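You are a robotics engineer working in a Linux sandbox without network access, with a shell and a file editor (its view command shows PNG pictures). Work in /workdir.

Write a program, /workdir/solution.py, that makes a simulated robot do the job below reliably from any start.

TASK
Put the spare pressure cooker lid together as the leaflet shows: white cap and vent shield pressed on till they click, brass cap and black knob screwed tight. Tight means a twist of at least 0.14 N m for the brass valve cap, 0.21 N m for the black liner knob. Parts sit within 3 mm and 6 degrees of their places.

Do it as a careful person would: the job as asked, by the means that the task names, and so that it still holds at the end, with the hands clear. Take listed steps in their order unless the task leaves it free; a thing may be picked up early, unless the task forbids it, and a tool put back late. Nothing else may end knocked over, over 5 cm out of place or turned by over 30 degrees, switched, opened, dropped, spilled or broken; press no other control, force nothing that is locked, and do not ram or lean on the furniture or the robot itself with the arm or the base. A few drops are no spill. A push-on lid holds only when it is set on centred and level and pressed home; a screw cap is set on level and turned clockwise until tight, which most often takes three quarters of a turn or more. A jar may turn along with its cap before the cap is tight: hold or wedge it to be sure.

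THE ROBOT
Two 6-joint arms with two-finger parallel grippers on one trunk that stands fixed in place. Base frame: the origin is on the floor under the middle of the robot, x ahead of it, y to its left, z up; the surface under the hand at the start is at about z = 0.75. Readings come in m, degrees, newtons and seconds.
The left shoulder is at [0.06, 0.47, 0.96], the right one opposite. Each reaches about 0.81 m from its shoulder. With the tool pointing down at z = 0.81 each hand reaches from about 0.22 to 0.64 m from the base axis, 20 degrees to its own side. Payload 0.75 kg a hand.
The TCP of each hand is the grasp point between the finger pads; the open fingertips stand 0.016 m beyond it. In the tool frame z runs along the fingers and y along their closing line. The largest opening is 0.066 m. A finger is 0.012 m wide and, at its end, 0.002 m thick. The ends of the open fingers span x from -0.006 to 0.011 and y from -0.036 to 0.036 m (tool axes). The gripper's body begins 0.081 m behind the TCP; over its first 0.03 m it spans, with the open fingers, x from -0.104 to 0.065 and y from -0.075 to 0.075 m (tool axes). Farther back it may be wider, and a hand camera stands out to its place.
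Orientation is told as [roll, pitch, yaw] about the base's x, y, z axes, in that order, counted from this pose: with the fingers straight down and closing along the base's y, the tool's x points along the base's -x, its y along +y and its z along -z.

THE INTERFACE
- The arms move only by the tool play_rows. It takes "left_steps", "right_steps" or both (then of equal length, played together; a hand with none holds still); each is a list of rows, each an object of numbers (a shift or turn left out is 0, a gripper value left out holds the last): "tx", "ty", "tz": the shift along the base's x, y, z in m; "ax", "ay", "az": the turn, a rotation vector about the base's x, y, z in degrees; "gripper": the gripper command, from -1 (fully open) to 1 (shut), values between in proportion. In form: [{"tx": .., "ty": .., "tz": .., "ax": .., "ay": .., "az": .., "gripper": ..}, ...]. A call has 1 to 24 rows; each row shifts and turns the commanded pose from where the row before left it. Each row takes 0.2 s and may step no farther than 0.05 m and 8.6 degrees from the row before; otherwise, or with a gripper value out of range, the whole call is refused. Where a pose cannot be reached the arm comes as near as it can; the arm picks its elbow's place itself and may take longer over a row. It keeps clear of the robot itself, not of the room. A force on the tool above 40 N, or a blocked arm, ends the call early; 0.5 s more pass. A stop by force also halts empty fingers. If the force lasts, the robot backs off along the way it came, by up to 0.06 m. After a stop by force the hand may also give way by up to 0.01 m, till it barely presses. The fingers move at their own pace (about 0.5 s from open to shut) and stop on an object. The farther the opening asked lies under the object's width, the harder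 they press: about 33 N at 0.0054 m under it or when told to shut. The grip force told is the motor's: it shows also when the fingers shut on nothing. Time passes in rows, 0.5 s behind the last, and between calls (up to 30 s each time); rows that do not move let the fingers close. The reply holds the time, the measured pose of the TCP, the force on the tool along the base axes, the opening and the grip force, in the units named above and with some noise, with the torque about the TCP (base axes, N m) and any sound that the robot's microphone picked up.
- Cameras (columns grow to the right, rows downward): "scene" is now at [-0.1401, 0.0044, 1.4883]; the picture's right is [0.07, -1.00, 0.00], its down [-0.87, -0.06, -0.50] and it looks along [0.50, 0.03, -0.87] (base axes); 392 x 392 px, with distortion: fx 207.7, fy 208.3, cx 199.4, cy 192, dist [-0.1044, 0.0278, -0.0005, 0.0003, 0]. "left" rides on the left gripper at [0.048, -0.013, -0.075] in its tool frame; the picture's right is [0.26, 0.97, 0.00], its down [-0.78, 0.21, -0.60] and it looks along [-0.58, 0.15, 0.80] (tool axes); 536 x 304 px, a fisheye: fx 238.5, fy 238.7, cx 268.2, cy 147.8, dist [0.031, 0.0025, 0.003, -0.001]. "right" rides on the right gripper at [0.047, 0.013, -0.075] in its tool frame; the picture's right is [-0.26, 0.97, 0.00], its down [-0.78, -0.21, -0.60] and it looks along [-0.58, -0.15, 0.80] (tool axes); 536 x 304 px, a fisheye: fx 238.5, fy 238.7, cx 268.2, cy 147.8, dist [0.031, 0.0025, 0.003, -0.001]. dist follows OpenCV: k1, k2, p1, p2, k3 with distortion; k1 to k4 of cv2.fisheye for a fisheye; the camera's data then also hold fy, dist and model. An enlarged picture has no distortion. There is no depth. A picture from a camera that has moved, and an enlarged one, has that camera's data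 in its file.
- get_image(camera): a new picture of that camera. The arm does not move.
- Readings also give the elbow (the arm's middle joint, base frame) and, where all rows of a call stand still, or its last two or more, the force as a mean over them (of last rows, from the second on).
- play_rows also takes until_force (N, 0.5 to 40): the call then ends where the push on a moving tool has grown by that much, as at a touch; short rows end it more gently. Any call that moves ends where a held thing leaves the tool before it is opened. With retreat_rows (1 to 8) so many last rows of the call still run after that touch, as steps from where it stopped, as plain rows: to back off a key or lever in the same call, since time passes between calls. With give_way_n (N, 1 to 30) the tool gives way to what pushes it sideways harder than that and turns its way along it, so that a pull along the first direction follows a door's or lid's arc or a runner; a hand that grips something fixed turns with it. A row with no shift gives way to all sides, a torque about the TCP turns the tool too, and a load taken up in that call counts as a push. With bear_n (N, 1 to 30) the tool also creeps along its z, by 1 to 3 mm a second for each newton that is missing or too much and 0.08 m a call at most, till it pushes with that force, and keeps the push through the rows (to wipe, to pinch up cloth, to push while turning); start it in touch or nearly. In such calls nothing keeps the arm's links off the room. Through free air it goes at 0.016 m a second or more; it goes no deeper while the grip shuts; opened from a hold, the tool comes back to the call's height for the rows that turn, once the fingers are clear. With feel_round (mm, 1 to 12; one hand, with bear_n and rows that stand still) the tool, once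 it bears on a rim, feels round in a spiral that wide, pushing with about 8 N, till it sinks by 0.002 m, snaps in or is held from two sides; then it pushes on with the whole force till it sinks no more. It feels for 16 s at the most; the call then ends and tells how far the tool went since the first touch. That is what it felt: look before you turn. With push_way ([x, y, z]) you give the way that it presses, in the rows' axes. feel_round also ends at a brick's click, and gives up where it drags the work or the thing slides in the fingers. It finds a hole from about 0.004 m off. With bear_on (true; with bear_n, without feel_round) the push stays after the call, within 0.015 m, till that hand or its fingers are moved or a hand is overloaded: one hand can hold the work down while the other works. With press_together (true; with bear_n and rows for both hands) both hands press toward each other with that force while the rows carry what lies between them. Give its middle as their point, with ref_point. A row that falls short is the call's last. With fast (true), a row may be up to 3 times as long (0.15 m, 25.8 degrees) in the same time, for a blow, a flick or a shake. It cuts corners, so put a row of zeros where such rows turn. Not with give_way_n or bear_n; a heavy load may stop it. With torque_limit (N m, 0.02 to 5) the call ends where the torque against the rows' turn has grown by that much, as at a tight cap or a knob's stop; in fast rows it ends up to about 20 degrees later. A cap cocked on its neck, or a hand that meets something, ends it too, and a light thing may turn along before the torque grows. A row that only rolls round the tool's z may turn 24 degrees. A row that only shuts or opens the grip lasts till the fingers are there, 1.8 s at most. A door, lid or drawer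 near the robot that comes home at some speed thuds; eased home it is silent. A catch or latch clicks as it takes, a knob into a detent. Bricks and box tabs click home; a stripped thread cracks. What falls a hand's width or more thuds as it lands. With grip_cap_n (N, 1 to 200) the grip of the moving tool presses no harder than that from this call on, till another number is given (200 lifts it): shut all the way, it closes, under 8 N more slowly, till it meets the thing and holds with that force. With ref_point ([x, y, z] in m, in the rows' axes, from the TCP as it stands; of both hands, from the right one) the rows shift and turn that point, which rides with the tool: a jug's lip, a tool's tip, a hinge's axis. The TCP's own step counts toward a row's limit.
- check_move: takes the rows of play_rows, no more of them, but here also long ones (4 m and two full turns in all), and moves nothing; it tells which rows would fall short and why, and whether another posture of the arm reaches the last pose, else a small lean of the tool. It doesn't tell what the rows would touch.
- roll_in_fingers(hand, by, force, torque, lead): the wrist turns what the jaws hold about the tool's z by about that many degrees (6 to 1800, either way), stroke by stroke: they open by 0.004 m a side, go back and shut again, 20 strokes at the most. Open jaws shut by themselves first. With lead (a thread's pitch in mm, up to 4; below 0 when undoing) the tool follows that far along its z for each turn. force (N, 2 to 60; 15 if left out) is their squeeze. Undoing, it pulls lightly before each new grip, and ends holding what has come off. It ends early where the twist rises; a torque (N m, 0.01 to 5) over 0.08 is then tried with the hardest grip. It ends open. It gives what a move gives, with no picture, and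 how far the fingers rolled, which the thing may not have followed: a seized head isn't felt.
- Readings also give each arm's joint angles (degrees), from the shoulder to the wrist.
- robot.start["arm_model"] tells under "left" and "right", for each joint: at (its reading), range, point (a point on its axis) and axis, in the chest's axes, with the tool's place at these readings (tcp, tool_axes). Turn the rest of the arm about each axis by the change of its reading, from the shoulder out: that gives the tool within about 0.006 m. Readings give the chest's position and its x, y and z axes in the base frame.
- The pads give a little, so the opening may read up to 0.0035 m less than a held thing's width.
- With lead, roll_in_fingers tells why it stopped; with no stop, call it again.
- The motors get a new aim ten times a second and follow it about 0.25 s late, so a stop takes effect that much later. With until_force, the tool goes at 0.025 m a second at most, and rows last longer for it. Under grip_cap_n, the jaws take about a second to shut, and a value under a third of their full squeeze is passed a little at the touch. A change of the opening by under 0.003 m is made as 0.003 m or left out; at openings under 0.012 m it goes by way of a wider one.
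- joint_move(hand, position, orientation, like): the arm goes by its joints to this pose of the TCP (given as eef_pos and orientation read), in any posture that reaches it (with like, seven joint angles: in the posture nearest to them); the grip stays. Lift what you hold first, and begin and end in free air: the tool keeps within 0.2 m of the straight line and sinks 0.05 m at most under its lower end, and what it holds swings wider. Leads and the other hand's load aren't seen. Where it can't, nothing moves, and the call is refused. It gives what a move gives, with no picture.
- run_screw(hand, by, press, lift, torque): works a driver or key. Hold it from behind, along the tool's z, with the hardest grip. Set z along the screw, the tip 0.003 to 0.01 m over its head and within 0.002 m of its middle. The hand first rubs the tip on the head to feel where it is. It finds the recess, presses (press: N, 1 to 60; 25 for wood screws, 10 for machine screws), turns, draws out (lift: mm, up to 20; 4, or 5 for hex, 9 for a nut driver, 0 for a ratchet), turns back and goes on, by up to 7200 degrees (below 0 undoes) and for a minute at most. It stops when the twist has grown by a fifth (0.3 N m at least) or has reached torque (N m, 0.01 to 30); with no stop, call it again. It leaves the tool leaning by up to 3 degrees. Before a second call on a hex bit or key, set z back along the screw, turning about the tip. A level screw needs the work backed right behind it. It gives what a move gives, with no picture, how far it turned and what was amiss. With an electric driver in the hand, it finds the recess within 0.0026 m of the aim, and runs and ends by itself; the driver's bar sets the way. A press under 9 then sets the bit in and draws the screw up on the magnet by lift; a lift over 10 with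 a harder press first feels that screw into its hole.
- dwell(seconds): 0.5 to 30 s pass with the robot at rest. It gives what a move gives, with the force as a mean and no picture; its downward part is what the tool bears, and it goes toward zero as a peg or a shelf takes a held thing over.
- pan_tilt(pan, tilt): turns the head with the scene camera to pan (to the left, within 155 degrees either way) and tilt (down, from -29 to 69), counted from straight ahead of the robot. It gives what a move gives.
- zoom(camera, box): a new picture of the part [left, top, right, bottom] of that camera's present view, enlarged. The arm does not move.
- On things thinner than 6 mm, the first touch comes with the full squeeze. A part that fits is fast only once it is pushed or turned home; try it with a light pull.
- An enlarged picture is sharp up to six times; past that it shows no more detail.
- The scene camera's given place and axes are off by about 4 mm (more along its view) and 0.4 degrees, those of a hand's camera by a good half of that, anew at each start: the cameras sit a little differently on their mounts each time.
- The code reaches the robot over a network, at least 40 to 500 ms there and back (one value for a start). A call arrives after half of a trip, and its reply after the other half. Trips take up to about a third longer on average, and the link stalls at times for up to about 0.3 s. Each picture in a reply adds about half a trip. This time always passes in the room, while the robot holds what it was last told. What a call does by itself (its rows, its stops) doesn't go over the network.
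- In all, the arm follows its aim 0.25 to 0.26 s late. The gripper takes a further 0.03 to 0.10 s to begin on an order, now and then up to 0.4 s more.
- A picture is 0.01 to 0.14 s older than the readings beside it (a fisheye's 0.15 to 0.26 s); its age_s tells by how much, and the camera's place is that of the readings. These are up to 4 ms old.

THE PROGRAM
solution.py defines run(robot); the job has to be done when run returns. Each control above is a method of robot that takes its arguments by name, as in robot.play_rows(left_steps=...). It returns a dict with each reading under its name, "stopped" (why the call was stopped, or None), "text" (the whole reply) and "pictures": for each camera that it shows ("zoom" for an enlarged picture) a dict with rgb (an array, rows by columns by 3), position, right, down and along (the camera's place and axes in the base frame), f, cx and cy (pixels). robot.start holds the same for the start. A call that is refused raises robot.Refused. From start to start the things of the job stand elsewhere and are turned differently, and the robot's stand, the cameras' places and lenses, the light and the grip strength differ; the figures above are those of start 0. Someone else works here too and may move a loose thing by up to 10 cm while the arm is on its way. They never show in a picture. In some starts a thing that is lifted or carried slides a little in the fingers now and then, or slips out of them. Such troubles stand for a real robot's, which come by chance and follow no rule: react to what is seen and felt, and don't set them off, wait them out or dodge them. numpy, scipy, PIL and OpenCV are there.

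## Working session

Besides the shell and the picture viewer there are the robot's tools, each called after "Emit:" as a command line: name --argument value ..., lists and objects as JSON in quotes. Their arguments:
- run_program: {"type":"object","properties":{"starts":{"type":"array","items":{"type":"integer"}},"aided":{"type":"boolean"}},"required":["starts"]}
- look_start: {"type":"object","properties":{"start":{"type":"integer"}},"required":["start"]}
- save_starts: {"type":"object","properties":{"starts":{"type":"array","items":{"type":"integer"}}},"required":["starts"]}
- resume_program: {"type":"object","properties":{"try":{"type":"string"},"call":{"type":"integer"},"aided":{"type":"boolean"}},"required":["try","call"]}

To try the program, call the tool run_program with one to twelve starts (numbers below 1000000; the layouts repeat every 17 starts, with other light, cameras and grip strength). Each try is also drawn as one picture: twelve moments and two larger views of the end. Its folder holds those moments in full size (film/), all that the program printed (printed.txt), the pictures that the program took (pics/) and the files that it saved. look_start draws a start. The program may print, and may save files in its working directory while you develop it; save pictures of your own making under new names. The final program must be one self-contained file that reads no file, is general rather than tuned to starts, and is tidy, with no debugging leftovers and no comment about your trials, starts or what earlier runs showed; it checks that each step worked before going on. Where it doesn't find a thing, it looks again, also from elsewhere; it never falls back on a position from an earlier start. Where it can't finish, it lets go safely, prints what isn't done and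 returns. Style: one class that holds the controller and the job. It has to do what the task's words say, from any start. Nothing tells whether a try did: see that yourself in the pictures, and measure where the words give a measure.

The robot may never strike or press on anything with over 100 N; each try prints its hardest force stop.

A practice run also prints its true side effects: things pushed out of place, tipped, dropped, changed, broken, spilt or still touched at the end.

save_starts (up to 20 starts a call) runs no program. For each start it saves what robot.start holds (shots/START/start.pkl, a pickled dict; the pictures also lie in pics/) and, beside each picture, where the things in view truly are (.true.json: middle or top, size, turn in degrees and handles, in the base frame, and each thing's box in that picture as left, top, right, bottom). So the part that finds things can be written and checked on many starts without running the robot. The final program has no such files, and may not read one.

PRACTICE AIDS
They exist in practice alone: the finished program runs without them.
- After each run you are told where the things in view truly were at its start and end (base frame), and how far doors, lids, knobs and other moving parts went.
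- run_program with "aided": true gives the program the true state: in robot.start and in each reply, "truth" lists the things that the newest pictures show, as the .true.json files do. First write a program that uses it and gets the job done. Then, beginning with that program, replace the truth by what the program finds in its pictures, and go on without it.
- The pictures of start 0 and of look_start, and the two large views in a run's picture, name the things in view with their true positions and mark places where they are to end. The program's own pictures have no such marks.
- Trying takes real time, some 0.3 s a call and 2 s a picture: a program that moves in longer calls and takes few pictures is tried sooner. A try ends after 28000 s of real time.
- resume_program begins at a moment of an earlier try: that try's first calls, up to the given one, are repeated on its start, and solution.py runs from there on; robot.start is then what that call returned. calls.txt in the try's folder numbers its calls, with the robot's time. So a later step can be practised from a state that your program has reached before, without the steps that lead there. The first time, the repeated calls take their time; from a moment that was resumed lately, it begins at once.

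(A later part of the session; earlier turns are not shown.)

View /workdir/tmp/m.jpg

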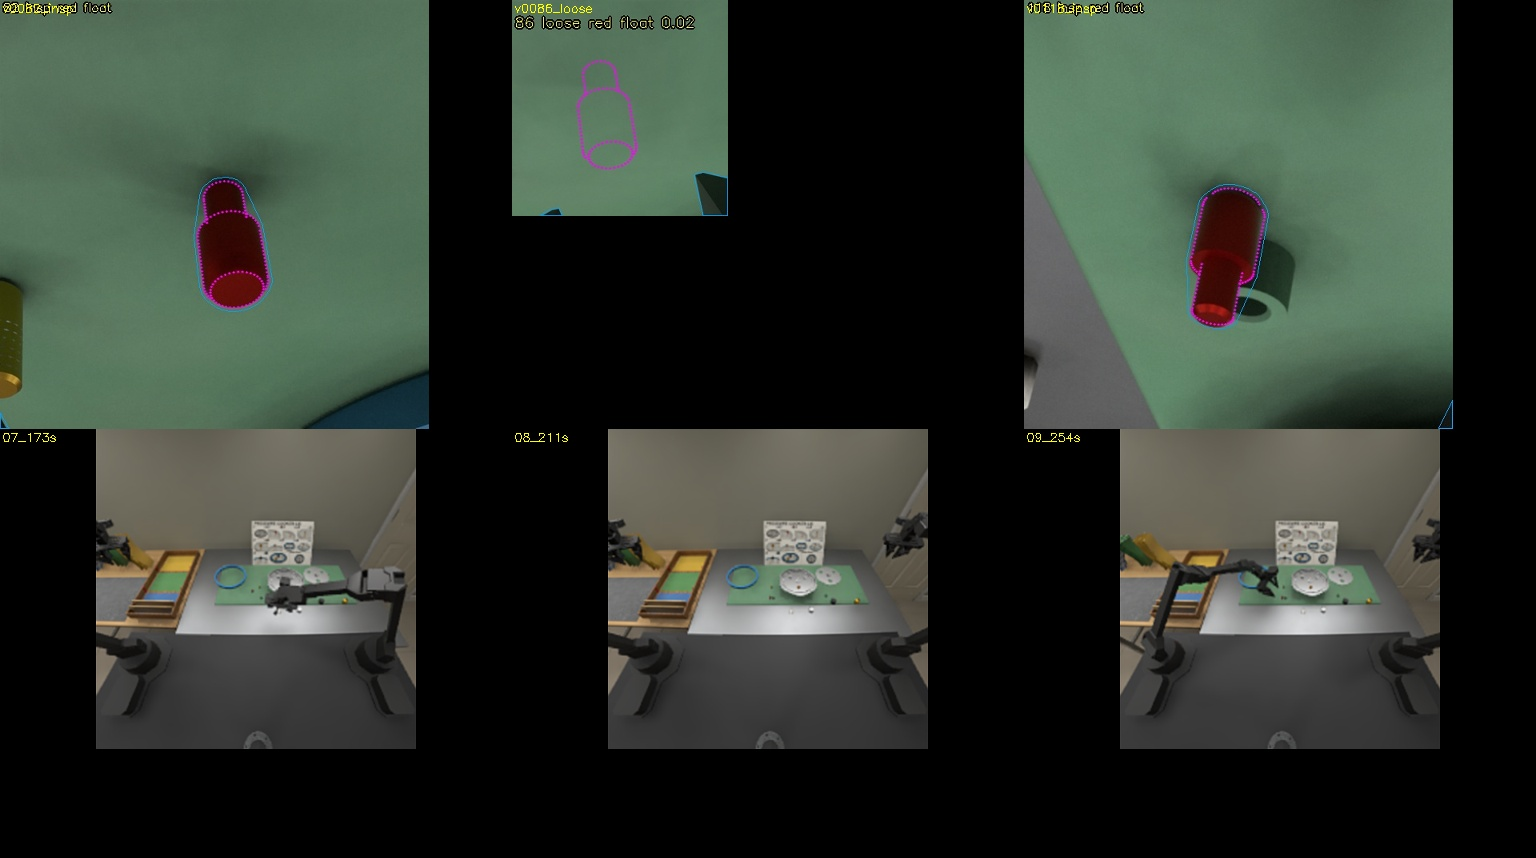

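```bash
cd /workdir; cat src/d_arm.py src/e_find.py
```

```text
JOINT_STIFFNESS = np.array([43.0, 265.0, 227.0, 14.0, 52.0, 10.4])   # N m per radian, as it shows in a push
TRAVEL_ROOM = 20.0
STROKE = 118 * DEG
SNUG, WRIST_FRICTION = 0.12, 0.12   # N m
PARKED = {'left': np.array([20, -12, 95, 0, 85, 0]) * DEG, 'right': np.array([-20, -12, 95, 0, 85, 0]) * DEG}


def gravity_levers(hand, q):
    """For each joint, the lever in metres with which the weight of the hand turns it onward."""
    return -jacobian(hand, q, (0, 0, -110))[2] / 1000


def droop(hand, q):
    """How far each joint comes to rest beyond its aim under gravity."""
    return (np.array([0, 0.12, 0.25, 0, 0, 0]) + np.array([0, 2.15, 0.6, 2, 1.2, 0]) * gravity_levers(hand, q)) * DEG


def play(load):
    """How far each joint stays short of its aim by friction, given how far its load bends it."""
    return np.array([0.11, 0.08, 0.25, 0, 0, 0]) * DEG + np.array([0, 0.6, 0, 0, 0, 0]) * np.abs(load)


def box_round(picture, points, least, most):
    """The square box of a distorted picture that holds points of its camera's frame."""
    slope = norm(points[:, :2], axis=1, keepdims=True) / np.maximum(points[:, 2:], 1)
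    if picture.get('model') == 'fisheye':
        radius = np.arctan(slope) * (1 + picture['dist'][0] * np.arctan(slope) ** 2)
    else:
        radius = slope * (1 + picture['dist'][0] * slope ** 2 + picture['dist'][1] * slope ** 4)
    pixels = np.array([picture['cx'], picture['cy']]) + picture['f'] * radius * unit(points[:, :2])
    limit = np.array(picture['rgb'].shape[1::-1])
    low, high = np.clip(pixels.min(0), 0, limit), np.clip(pixels.max(0), 0, limit)
    size = int(np.clip((high - low).max(), least, min(most, limit.min())))
    corner = np.clip((low + high - size) / 2, 0, limit - size).astype(int)
    return [int(corner[0]), int(corner[1]), int(corner[0]) + size, int(corner[1]) + size]


def ball(centre, radius):
    return centre + radius * unit(np.array([(x, y, z) for x in (-1, 0, 1) for y in (-1, 0, 1) for z in (-1, 0, 1)]))


class LidAssembler:
    """Drives the two soft arms by what their cameras see and puts the lid together."""

    def __init__(self, robot):
        self.robot = robot
        self.readings = dict(robot.start)
        self.lenses = dict(robot.start['pictures'])
        self.gains = dict.fromkeys(self.lenses, np.ones(3))
        self.clicked = False
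        self.arms = {}
        for hand in HANDS:
            given = inv(self.read_pose(hand)) @ camera_pose(self.lenses[hand])
            self.arms[hand] = SimpleNamespace(
                aim=None, way=np.ones(6), bias=np.zeros((2, 6)), errors=np.zeros(9), given_mount=given, mount=given)
        self.scene_fix = np.eye(4)
        self.board = self.lid = self.lid_home = None
        self.lid_lost = False
        self.bad_stages = []
        self.parts = leaflet_parts()
        self.held = None
        self.bare_heights = np.full(MAP_SIZE, 850, np.float32)
        self.maps = {30: self.bare_heights}

    # Readings

    def call(self, control, **arguments):
        reply = getattr(self.robot, control)(**arguments)
        self.readings.update(reply)
        heard = ' '.join(line for line in reply['text'].lower().splitlines() if 'heard' in line)
        self.clicked |= 'snap' in heard or 'click' in heard
        return reply

    def read_pose(self, hand):
        R = Rotation.from_euler('xyz', self.readings[hand + '_orientation'], degrees=True).as_matrix()
        return pose(R @ FINGERS_DOWN, 1000 * np.array(self.readings[hand + '_eef_pos']))

    def read_joints(self, hand):
        return joints(hand, self.read_pose(hand))

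    def opening(self, hand):
        return 1000 * self.readings[hand + '_width']

    def reading_error(self, hand, q, errors=None):
        """What the joints truly stand beyond their readings: a fixed part and one that grows with their load."""
        errors = self.arms[hand].errors if errors is None else errors
        return errors[:6] + np.r_[0, errors[6:8], errors[8], errors[8], 0] * gravity_levers(hand, q)

    def true_pose(self, hand, q=None, errors=None):
        q = self.read_joints(hand) if q is None else q
        return forward(hand, q + self.reading_error(hand, q, errors))[0]

    def joints_for(self, hand, T):
        q = joints(hand, T)
        return q - self.reading_error(hand, q - self.reading_error(hand, q))

    # Motion

    def anchor(self, hand):
        """Set the commanded pose anew, so that it is known exactly and the hand rests where it is."""
        arm, q = self.arms[hand], self.read_joints(hand)
        arm.aim = q - droop(hand, q)
        T = forward(hand, arm.aim)[0]
        angles = Rotation.from_matrix(T[:3, :3] @ FINGERS_DOWN).as_euler('xyz', degrees=True)
        self.call('joint_move', hand=hand, position=list(T[:3, 3] / 1000), orientation=list(angles),
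                  like=list(self.readings[hand + '_joint angles']))
        arm.bias[:] = 0

    def play(self, hand, aims, shake=True, **limits):
        """Send the joints through a list of aims; true if a torque limit ended it.

        A last small roll to and fro frees the wrist from friction.
        """
        arm, steps = self.arms[hand], []
        T = forward(hand, arm.aim)[0]
        for aim in aims + ([aims[-1] + np.eye(6)[5] * 2 * DEG, aims[-1]] if shake else []) + [aims[-1]]:
            before, T = T, forward(hand, aim)[0]
            step = difference(T, before)
            count = int(max(norm(step[:3]) / 45, norm(step[3:]) / (8 * DEG))) + 1
            steps += [np.r_[step[:3] / 1000, step[3:] / DEG] / count] * count
        rows = [dict(zip(('tx', 'ty', 'tz', 'ax', 'ay', 'az'), map(float, step))) for step in steps]
        for first in range(0, len(rows), 24):
            stopped = self.call('play_rows', **{hand + '_steps': rows[first:first + 24]}, **limits)['stopped']
            if stopped:
                self.anchor(hand)
                if limits and 'torque' in stopped:
                    return True
                raise RuntimeError(f'the {hand} arm was stopped: {stopped}')
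        arm.aim = aims[-1]
        return False

    def aim_for(self, hand, q, force=(0, 0, 0), point=PAD):
        """The aim that brings the joints to q from the side they come from, pushing with a force in newtons."""
        arm = self.arms[hand]
        load = droop(hand, q) - jacobian(hand, q, point)[:3].T @ force / 1000 / JOINT_STIFFNESS
        return q - load + arm.way * play(load) + np.where(arm.way > 0, *arm.bias)

    def follow(self, hand, tools, push=0.0, **limits):
        """Go through a list of true poses, pushing down with a force in newtons."""
        arm, before, aims = self.arms[hand], self.read_joints(hand), []
        for q in (self.joints_for(hand, T) for T in tools):
            arm.way = np.where(np.abs(q - before) > 0.05 * DEG, np.sign(q - before), arm.way)
            aims.append(self.aim_for(hand, q, -push * UP))
            before = q
        return self.play(hand, aims, not push, **limits)

    def line(self, hand, T, pace=8.0):
        """Go straight to a true pose, by pace millimetres a row."""
        start = self.true_pose(hand)
        step = difference(T, start, PAD)
        count = int(max(norm(step[:3]) / pace, norm(step[3:]) / (4 * DEG))) + 1
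        self.follow(hand, [moved(start, step * (k + 1) / count, PAD) for k in range(count)])

    def travel(self, hand, goal):
        """Go to joint readings by a way on which the gripper and what it holds stay above everything."""
        cloud = [fingertips(self.opening(hand)), behind_fingertips(self.opening(hand))]
        if self.held and self.held.hand == hand:
            cloud.append(apply(inv(self.held.grasp), self.held.part.hull))
        start = self.read_joints(hand)
        count = int((np.abs(goal - start) / (np.array([3, 3.5, 4.5, 7, 7, 8]) * DEG)).max()) + 2
        tools = np.array([self.true_pose(hand, q) for q in np.linspace(start, goal, count)])
        rises = maximum_filter1d(np.maximum(TRAVEL_ROOM - headroom(self.maps[30], tools, np.vstack(cloud)), 0), 5)
        up, down = (np.linspace(0, rise, int(np.ceil(rise / 15)) + 1) for rise in rises[[0, -1]])
        path = [shift(z=z) @ tools[0] for z in up[1:]] + [shift(z=z) @ T for z, T in zip(rises, tools)]
        path += [shift(z=z) @ tools[-1] for z in np.r_[down, down[-1]][::-1]]
        self.follow(hand, path)

    def go(self, hand, T):
        """Bring a hand to a true pose, with the other one out of its way."""
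        self.park(HANDS[hand == 'left'])
        self.travel(hand, self.joints_for(hand, T))

    def nudge(self, hand, T, point=PAD, force=(0, 0, 0), learn=True):
        """One closed-loop step toward a true pose. Joints with play turn back only where it is worth it."""
        arm, q = self.arms[hand], self.read_joints(hand)
        weights = np.r_[1, 1, 0.6, np.full(3, 0.5 / DEG)]
        error = difference(T, self.true_pose(hand), point) * weights
        J = jacobian(hand, q + self.reading_error(hand, q), point) * weights[:, None]
        free = np.ones(6, bool)
        for _ in range(3):
            step = np.linalg.solve((J * free).T @ (J * free) + np.eye(6) * (0.1 / DEG) ** 2, (J * free).T @ error)
            free &= (step * arm.way > 0) | (np.abs(step) >= np.array([0.1, 0.2, 0.2, 0, 0, 0]) * DEG)
        step *= free
        arm.way = np.where(step != 0, np.sign(step), arm.way)
        self.play(hand, [self.aim_for(hand, q + step, force, point)])
        if learn:
            miss = 0.5 * (q + step - self.read_joints(hand))
            sides = np.array([arm.way > 0, arm.way < 0]) | (np.arange(6) > 2)
            arm.bias = np.clip(arm.bias + sides * miss, -0.5 * DEG, 0.5 * DEG)
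        return difference(T, self.true_pose(hand), point)

    def settle(self, hand, T, point=PAD, within=0.6):
        """Nudge a hand till it is at a true pose; returns by how much it still misses."""
        error, weights = difference(T, self.true_pose(hand), point), (1, 1, 0.6)
        for _ in range(8):
            if norm(error[:3] * weights) < within and norm(error[3:]) < 1.5 * DEG:
                break
            error = self.nudge(hand, T, point)
        return norm(error[:3] * weights)

    def fingers(self, hand, opening):
        row = {'gripper': float(np.clip(1 - 2 * opening / FULL_OPENING, -1, 1))}
        for _ in range(3):
            if not self.call('play_rows', **{hand + '_steps': [row]})['stopped']:
                break
            self.anchor(hand)
        return self.opening(hand)

    def park(self, hand):
        if np.abs(self.read_joints(hand) - PARKED[hand]).max() > 5 * DEG:
            self.travel(hand, PARKED[hand])

    # Pictures

    def zoom(self, camera, T, points, least, most):
        """An enlarged, white-balanced picture of points from a camera at a pose; it carries the pose as it is read."""
        box = box_round(self.lenses[camera], apply(inv(T), points), least, most)
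        picture = self.call('zoom', camera=camera, box=box)['pictures']['zoom']
        rgb = np.clip(picture['rgb'] * self.gains[camera], 0, 255).astype(np.uint8)
        view = make_view(rgb, picture['f'], (picture['cx'], picture['cy']), camera_pose(picture))
        view.subject = points.mean(0)
        return view

    def hand_view(self, hand, points):
        """An enlarged picture of points from a hand's camera, with the fingers masked."""
        arm = self.arms[hand]
        view = self.zoom(hand, self.true_pose(hand) @ arm.mount, points, 90, 300)
        view.q = joints(hand, view.T @ inv(arm.given_mount))
        view.tool = self.true_pose(hand, view.q)
        view.T = view.tool @ arm.mount
        for piece in (np.vstack([FINGER_TIP, FINGER_ROOT]), np.vstack([FINGER_ROOT, FINGER_CARRIER])):
            for finger in both_fingers(piece, self.opening(hand)):
                hide(view, apply(view.tool, finger), 3)
        return view

    def scene_view(self, points, least=66, most=392):
        view = self.zoom('scene', self.scene_fix @ camera_pose(self.lenses['scene']), points, least, most)
        view.T = self.scene_fix @ view.T
        return view

    # Calibration

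    def calibrate_mount(self, hand):
        """Find where the hand's camera truly sits from where it sees the open fingertips."""
        arm, edges = self.arms[hand], finger_edges(self.opening(hand))
        view = self.hand_view(hand, apply(self.true_pose(hand), np.vstack([edges[0] + d for d in ball(0, 9)])))
        view.T, view.hidden = arm.mount, 0 * view.hidden
        look = unit(PAD - arm.mount[:3, 3])
        starts = [slid_round(view, edges, pose(p=look * depth), PAD, 45) for depth in np.arange(-12, 13, 1.5)]
        starts = [pose(p=apply(T, PAD) - PAD) for _, T in sorted(starts, key=lambda start: -start[0])[:3]]
        fit = max((align([view], edges, T, [6, 6, 6] + [0.1 * DEG] * 3, PAD) for T in starts), key=lambda f: f.score)
        if fit.score > 0.55:
            arm.mount = inv(fit.T) @ arm.mount
        return fit.score > 0.55

    def sighting_postures(self, hand, count):
        """Postures from which the hand sees the lid and which together tell most about the arm's errors."""
        random, mount = np.random.default_rng(0), self.arms[hand].mount
        bearing = np.arctan2(*(self.lid[:2, 3] - SHOULDER[hand][:2])[::-1])
        heading, tilt, roll, far = random.uniform((-2, -0.5, -0.5, 190), (2, 0.4, 0.5, 320), (20000, 4)).T
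        R = tool_axes(bearing + heading, tilt) @ turn(0, roll)
        look = R @ mount[:3, :3] @ unit(np.array([0, -0.15, 1]))
        tools = pose(R, self.lid[:3, 3] - look * far[:, None] - R @ mount[:3, 3])
        usable = np.flatnonzero((freedom(joints(hand, tools)) > 4 * DEG) & (look[:, 2] < -0.55))
        cloud = np.vstack([fingertips(FULL_OPENING), behind_fingertips(FULL_OPENING)])
        usable = usable[headroom(self.maps[30], tools[usable], cloud) > 45]
        found = []
        for k in sorted(usable, key=lambda k: max(look[k, 2], -0.7) + max(far[k], 270) / 600)[:600]:
            q = joints(hand, tools[k])
            J = jacobian(hand, q, apply(inv(tools[k]), self.lid[:3, 3]))
            J[3:] /= 0.5 * DEG
            found.append((q, np.c_[J, np.eye(6)[:, [0, 1, 5]]], look[k, 2]))
        chosen = [min(found, key=lambda f: f[2] + 0.2 * abs(f[0][5]))]
        while len(chosen) < count:
            known = sum(f[1].T @ f[1] for f in chosen) + np.eye(9) * 1e-3
            found = [f for f in found if norm(f[0] - chosen[-1][0]) > 30 * DEG] or found
            chosen.append(max(found, key=lambda f: np.linalg.slogdet(known + f[1].T @ f[1])[1]))
        route = [chosen.pop(0)[0]]
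        while chosen:
            route.append(chosen.pop(int(np.argmin([norm(f[0] - route[-1]) for f in chosen])))[0])
        return route

    def lid_shape(self):
        return LID.shape + [b for part in self.parts if part.fitted for b in set_at(part.shape, part.place)]

    def sight_lid(self, view, doubt):
        """The lid's pose as one picture shows it, given the angle by which the camera may be off."""
        shape, look = self.lid_shape(), self.lid[:3, 3] - view.T[:3, 3]
< truncated lines 291-366 >
...nd part.fitted for part in self.parts) else LID_FLOOR
        return BOARD_TOP if abs(x) < BOARD_HALF[0] and abs(y) < BOARD_HALF[1] else TABLE

    def find_board(self):
        field = np.array([[x, y, BOARD_TOP] for x in (200, 800) for y in (-720, 720)])
        bare_table = [(x, y, TABLE) for x in (240, 280) for y in range(-300, 301, 20)]
        self.gains['scene'] = tint(self.scene_view(field), bare_table)
        view = self.scene_view(field)
        green = cv2.morphologyEx(colours(view.rgb)['green'].astype(np.uint8), cv2.MORPH_OPEN, np.ones((2, 2)))
        _, labels, stats, _ = cv2.connectedComponentsWithStats(green)
        if len(stats) < 2:
            raise RuntimeError('the green board is not in sight')
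        points = on_level(view, np.argwhere(labels == 1 + stats[1:, cv2.CC_STAT_AREA].argmax())[:, ::-1], BOARD_TOP)
        centre, sides, angle = cv2.minAreaRect(points[:, :2].astype(np.float32))
        yaw = wrap(2 * (angle * DEG + (sides[0] > sides[1]) * np.pi / 2)) / 2
        self.board = pose(turn(2, yaw), np.r_[centre, BOARD_TOP])
        view = self.overview()
        self.board = align([view], board_edges(), self.board, [20, 20, 0.01, 1e-4, 1e-4, 3 * DEG], windows=(8, 5, 3)).T
        return view

    def find_large(self, overview, thing, starts, reach, tilt):
        """Slide a large thing from each start and fit the likeliest in closer pictures; the best fit comes first."""
        slid = [slid_level(overview, thing.shape, T, thing.middle, int(reach * scale(overview, T[:3, 3])))
                for T in starts]
        slid = sorted(slid, key=lambda s: -s[0])[:40]
        fits, yaws = [], SPINS if len(thing.shape) > 1 else [0]
        for _, T in sorted(slid, key=lambda s: -s[0] * colour_match(overview, thing, s[1])):
            if len(fits) < 5 and all(norm(T[:3, 3] - fit.T[:3, 3]) > 30 and fit.score < 0.45 for fit in fits):
                view = self.scene_view(apply(T, thing.hull * (1.3, 1.3, 1)))
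                fits.append(search(view, thing, T @ pose(turn(2, yaws)), 20, [20, 20, 2, tilt, tilt, 10 * DEG])[0])
        return sorted((fit for fit in fits if fit.score > 0.25), key=lambda fit: -fit.score)

    def find_level(self, overview, thing, level):
        """Search the board for a large thing that lies level at a known height."""
        places = apply(self.board, [(x, y, 0) for x in (-120, 0, 120) for y in np.arange(-420, 421, 120)])
        fits = self.find_large(overview, thing, [laid(thing, np.eye(3), at, level) for at in places], 75, 0.1 * DEG)[:1]
        for fit in fits:
            hide(overview, apply(fit.T, thing.hull))
            fit.T = laid(thing, fit.T[:3, :3], fit.T[:3, 3], level)
        return fits

    def find_fallen(self, overview, part):
        """Search all round for a large part, which may lean on something."""
        self.map_heights(without=part)
        hide_skin(overview, apply(self.lid, LID.skin))
        places = apply(self.board, [(x, y, 0) for x in range(-300, 181, 30) for y in range(-540, 541, 30)])
        return self.find_large(overview, part, [at_rest(self.maps[1], part, at) for at in places], 18, 3 * DEG)

    def find_lid(self, overview):
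        lid = SimpleNamespace(**{**vars(LID), 'shape': self.lid_shape()})
        fits = self.find_level(overview, lid, LID_FLOOR + LID.hull[:, 2].min())
        if not fits:
            raise RuntimeError('the lid is not in sight')
        self.lid, self.lid_lost = fits[0].T, False

    def overview(self):
        """A picture of the whole board, with the hands out of the way."""
        for hand in HANDS:
            self.park(hand)
        return self.scene_view(apply(self.board, BOARD_CORNERS * 1.2))

    def head_views(self):
        return [self.scene_view(apply(self.board, [(x, y, 0)]), 84) for x in (-220, 50) for y in (-420, -140, 140, 420)]

    def find_small(self, wanted, views):
        """Rate each small thing in some views as each wanted part, and keep the likeliest places as leads."""
        spots = []
        for view in views:
            for b in BOARD_SOCKETS:
                hide(view, apply(self.board, surface([b], None)), 0)
            for b in self.lid_shape():
                if b.profile[:, 0].max() < 50:
                    hide(view, apply(self.lid, surface([b], None)), 1)
            for part in self.loose_parts():
                if part.T is not None and part.colour != 'blue':
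                    hide(view, apply(part.T, part.hull), 0)
            for pixel in blobs(view, 10 * scale(view, view.subject)):
                at = on_level(view, pixel, BOARD_TOP + 5)
                at = on_level(view, pixel, self.level_at(at) + 10)
                local = apply(inv(self.board), at)
                if in_picture(view, pixel, 15) and at[0] > 190 and local[0] < 165 and -620 < local[1] < 550:
                    spots.append((np.abs(pixel - len(view.rgb) / 2).max(), at, view))
        distinct = []
        for _, at, view in sorted(spots, key=lambda spot: spot[0]):
            if all(norm(at - other) > 12 for other, _ in distinct):
                distinct.append((at, view))
        for part in sorted(wanted, key=lambda part: (part.colour == 'grey', -part.radius)):
            leads = []
            for at, view in distinct:
                starts = [laid(part, R, at, self.level_at(at)) for R in attitudes((0, 90, 180), 10)]
                leads.append((search(view, part, starts, 22, [10, 10, 1.5, 8 * DEG, 8 * DEG, 15 * DEG])[0], view))
            part.leads = [fit for fit, _ in sorted(leads, key=lambda lead: -lead[0].score) if fit.score > 0.1]
            for view in views if part.leads else ():
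                hide(view, apply(part.leads[0].T, part.hull), 0)

    def place_of(self, part):
        return self.lid @ pose(p=part.place) if part.fitted else part.T

    def map_heights(self, without=None):
        """Draw the maps of heights anew, each widened by its margin, leaving out one part."""
        points = [apply(self.lid, LID_SKIN)] + [apply(squared_up(part, self.place_of(part)), part.skin)
                                                for part in self.parts if part is not without and part.T is not None]
        heights = heaped(self.bare_heights, np.vstack(points))
        self.maps = {margin: widened(heights, margin) for margin in (1, 4, 9)}
        self.maps[30] = np.maximum(widened(self.maps[9], 21), BOARD_TOP + 30)

    def look_at(self, point, back, others=()):
        """Bring a hand's camera to see a point that far beyond its pads, from another side than in other views."""
        R = tool_axes(*np.meshgrid(SPINS[::2], np.arange(-10, 41, 10) * DEG)).reshape(-1, 3, 3)
        tools, costs = pose(R, point - R @ (PAD + back * UP)), []
        sight_line = np.linspace(PAD + back * UP, self.arms['left'].mount[:3, 3], 20)[4:]
        cloud = np.vstack([fingertips(FULL_OPENING), behind_fingertips(FULL_OPENING)])
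        for hand in HANDS:
            eyes = unit(apply(tools, self.arms[hand].mount[:3, 3]) - point)
            costs.append(awkwardness(hand, tools) + 3 * (np.arccos(eyes[:, 2]) - 40 * DEG) ** 2
                         + 0.002 * norm(self.true_pose(hand)[:3, 3] - point)
                         + 5 * (headroom(self.maps[9], tools, sight_line) < 0)
                         + np.where(headroom(self.maps[30], tools, cloud) > 0, 0, 2)
                         + np.where(headroom(self.maps[9], tools, cloud) > 8, 0, np.inf)
                         + sum(4 * np.maximum(eyes @ unit(view.T[:3, 3] - point) - 0.6, 0) for view in others))
        if not np.isfinite(np.min(costs)):
            return self.look_at(point, back + 30, others) if back < 250 else None
        side, k = np.unravel_index(np.argmin(costs), (2, len(tools)))
        self.go(HANDS[side], tools[k])
        return HANDS[side]

    def refit_board(self, view, part):
        """Shift the board to where a close picture of a small part shows its edge."""
        hide(view, apply(part.T, part.hull), 4)
        pixels = np.argwhere(view.hidden[::6, ::6] == 0)[:, ::-1] * 6
        pixels = pixels[norm(on_level(view, pixels, BOARD_TOP) - part.T[:3, 3], axis=1) < 55]
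        green = colours(view.rgb[pixels[:, 1], pixels[:, 0]])['green']
        local = np.array([apply(inv(self.board), on_level(view, pixels, z))[:, :2] for z in (TABLE, BOARD_TOP)])
        step = min(((x, y) for x in range(-12, 13) for y in range(-12, 13)), key=lambda step: 4 * norm(step) + (
            (np.abs(local - step) < BOARD_HALF[:2]).all(2).any(0) != green).sum())
        if any(step):
            self.board = self.board @ shift(*step)
            self.bare_heights = workstation(self.board)

    def likely_poses(self, part, centre):
        """The ways in which a part may lie near a point."""
        if not part.large:
            levels = {self.level_at(at) for at in ball(centre, 18)}
            return [laid(part, R, centre, level) for level in levels
                    for R in attitudes((0, 90, 180), 18) + attitudes((28, 152), 8)]
        self.map_heights(without=part)
        poses = [laid(part, np.eye(3), centre, self.level_at(centre))]
        for T in (at_rest(self.maps[1], part, at) for at in ball(centre, 15)[1::3]):
            if all(norm(T[:3, 2] - other[:3, 2]) > 0.04 or abs(T[2, 3] - other[2, 3]) > 4 for other in poses):
                poses.append(T)
        self.map_heights()
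        return [T @ pose(turn(2, yaw)) for T in poses for yaw in (SPINS if part.keyed else [0])]

    def inspect(self, part, lead):
        """Look closely for a part near a pose, from more sides if it is unclear; true if it is there."""
        centre, views, found = apply(lead, part.middle), [], []
        while len(views) < 3:
            hand = self.look_at(centre, 110 if part.large else 55, views)
            if hand is None:
                return False
            view = self.hand_view(hand, ball(centre, part.radius + 32))
            views.append(view)
            tilt = 3 * DEG if part.large else 6 * DEG
            fits = search(view, part, self.likely_poses(part, centre), 22, [20, 20, 4, tilt, tilt, 10 * DEG], 6)
            fine = shrunk(view, 5 / scale(view, centre))
            fits += [rated([fine], part, T, [4, 4, 3, tilt, tilt, 5 * DEG], windows=(9, 6, 4, 2, 2)) for T in found]
            for fit in fits:   # by its outline alone, the brass cap's mouth is easily taken for its dome
                fit.score *= 0.7 if part.name == 'brass cap' and shows_mouth(view, part, fit.T) else 1
            best = max(fits, key=lambda fit: fit.score)
            rival = max([fit.score for fit in fits if alignment(part, fit.T, best.T) < 0.9], default=0)
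            agreed = any(alignment(part, T, best.T) > 0.95 for T in found)
            if best.score > (0.42 if agreed else max(0.58, rival + 0.08)):
                part.T = best.T
                if part.name == 'plunger' and spring_side(view, part, best.T) < 0:
                    part.T = best.T @ pose(turn(0, np.pi), 2 * part.middle)
                if not part.large:
                    self.refit_board(view, part)
                return True
            if best.score < 0.25:
                return False
            found.append(best.T)
            centre = apply(best.T, part.middle)
        return False

    def follow_leads(self, part, leads):
        """Inspect some poses in turn; true if the part is at one of them."""
        part.leads, tried = [], []
        for lead in leads:
            if all(norm(apply(lead, part.middle) - other) > 20 for other in tried):
                tried.append(apply(lead, part.middle))
                self.map_heights()
                if self.inspect(part, lead):
                    return True
        part.T = None
        return False

    def sweep(self, part, start):
        """Search outward from a point with the hands' cameras; true if the part is found."""
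        unseen = apply(self.board, [(x, y, 0) for x in range(-340, 161, 25) for y in range(-600, 551, 25)])
        for _ in range(24):
            at = unseen[norm(unseen - start, axis=1).argmin()]
            unseen = unseen[norm(unseen - at, axis=1) > (90 if part.large else 30)]
            if part.large:
                found = self.follow_leads(part, [laid(part, np.eye(3), at, self.level_at(at))])
            else:
                hand = self.look_at(at, 150)
                if hand:
                    view = self.hand_view(hand, ball(at, 170))
                    unseen = unseen[~shown(view, project(view, unseen))]
                    self.find_small([part], [view])
                found = self.follow_leads(part, [fit.T for fit in part.leads[:2] if fit.score > 0.3])
            if found or not len(unseen):
                return found
        return False

    def locate(self, part, sweep=True):
        """Find a part with a hand's camera: where it was last seen, where the head finds a lead, or else anywhere."""
        last_seen = self.lid[:3, 3] if part.T is None else part.T[:3, 3]
        if self.follow_leads(part, [part.T] * (part.T is not None) + [fit.T for fit in part.leads[:3]]):
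            return True
        for _ in range(2):
            overview = self.overview()
            if part.large:
                part.leads = self.find_fallen(overview, part)
            else:
                self.find_small([part], self.head_views())
            if self.follow_leads(part, [fit.T for fit in part.leads[:3]]):
                return True
        if sweep and not self.sweep(part, last_seen):
            raise RuntimeError(f'the {part.name} is not to be found')

    def survey(self, pan, tilt):
        """Find the board, the lid and all parts from a pose of the head, and calibrate the arms on the way."""
        for hand in HANDS:
            self.anchor(hand)
            self.park(hand)
        self.call('pan_tilt', pan=pan, tilt=tilt)
        self.lenses['scene'], self.scene_fix = self.call('get_image', camera='scene')['pictures']['scene'], np.eye(4)
        overview = self.find_board()
        ring, plate = (part for part in self.parts if part.large)
        ring.leads = self.find_level(overview, ring, BOARD_TOP)
        self.find_lid(overview)
        plate.leads = self.find_level(overview, plate, BOARD_TOP)
        for part in self.parts:
            part.T = part.leads[0].T if part.large and part.leads else None
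        small = [part for part in self.parts if not part.large]
        self.find_small(small, self.head_views())
        self.bare_heights = workstation(self.board)
        self.map_heights()
        self.calibrate()
        self.board = self.scene_fix @ self.board
        self.bare_heights = workstation(self.board)
        for part in self.parts:
            for fit in part.leads:
                fit.T = self.scene_fix @ fit.T
            part.T = part.leads[0].T if part.leads else None
        for part in sorted(small, key=lambda part: 0 if part.T is None else part.T[1, 3]):
            self.locate(part, sweep=False)
```

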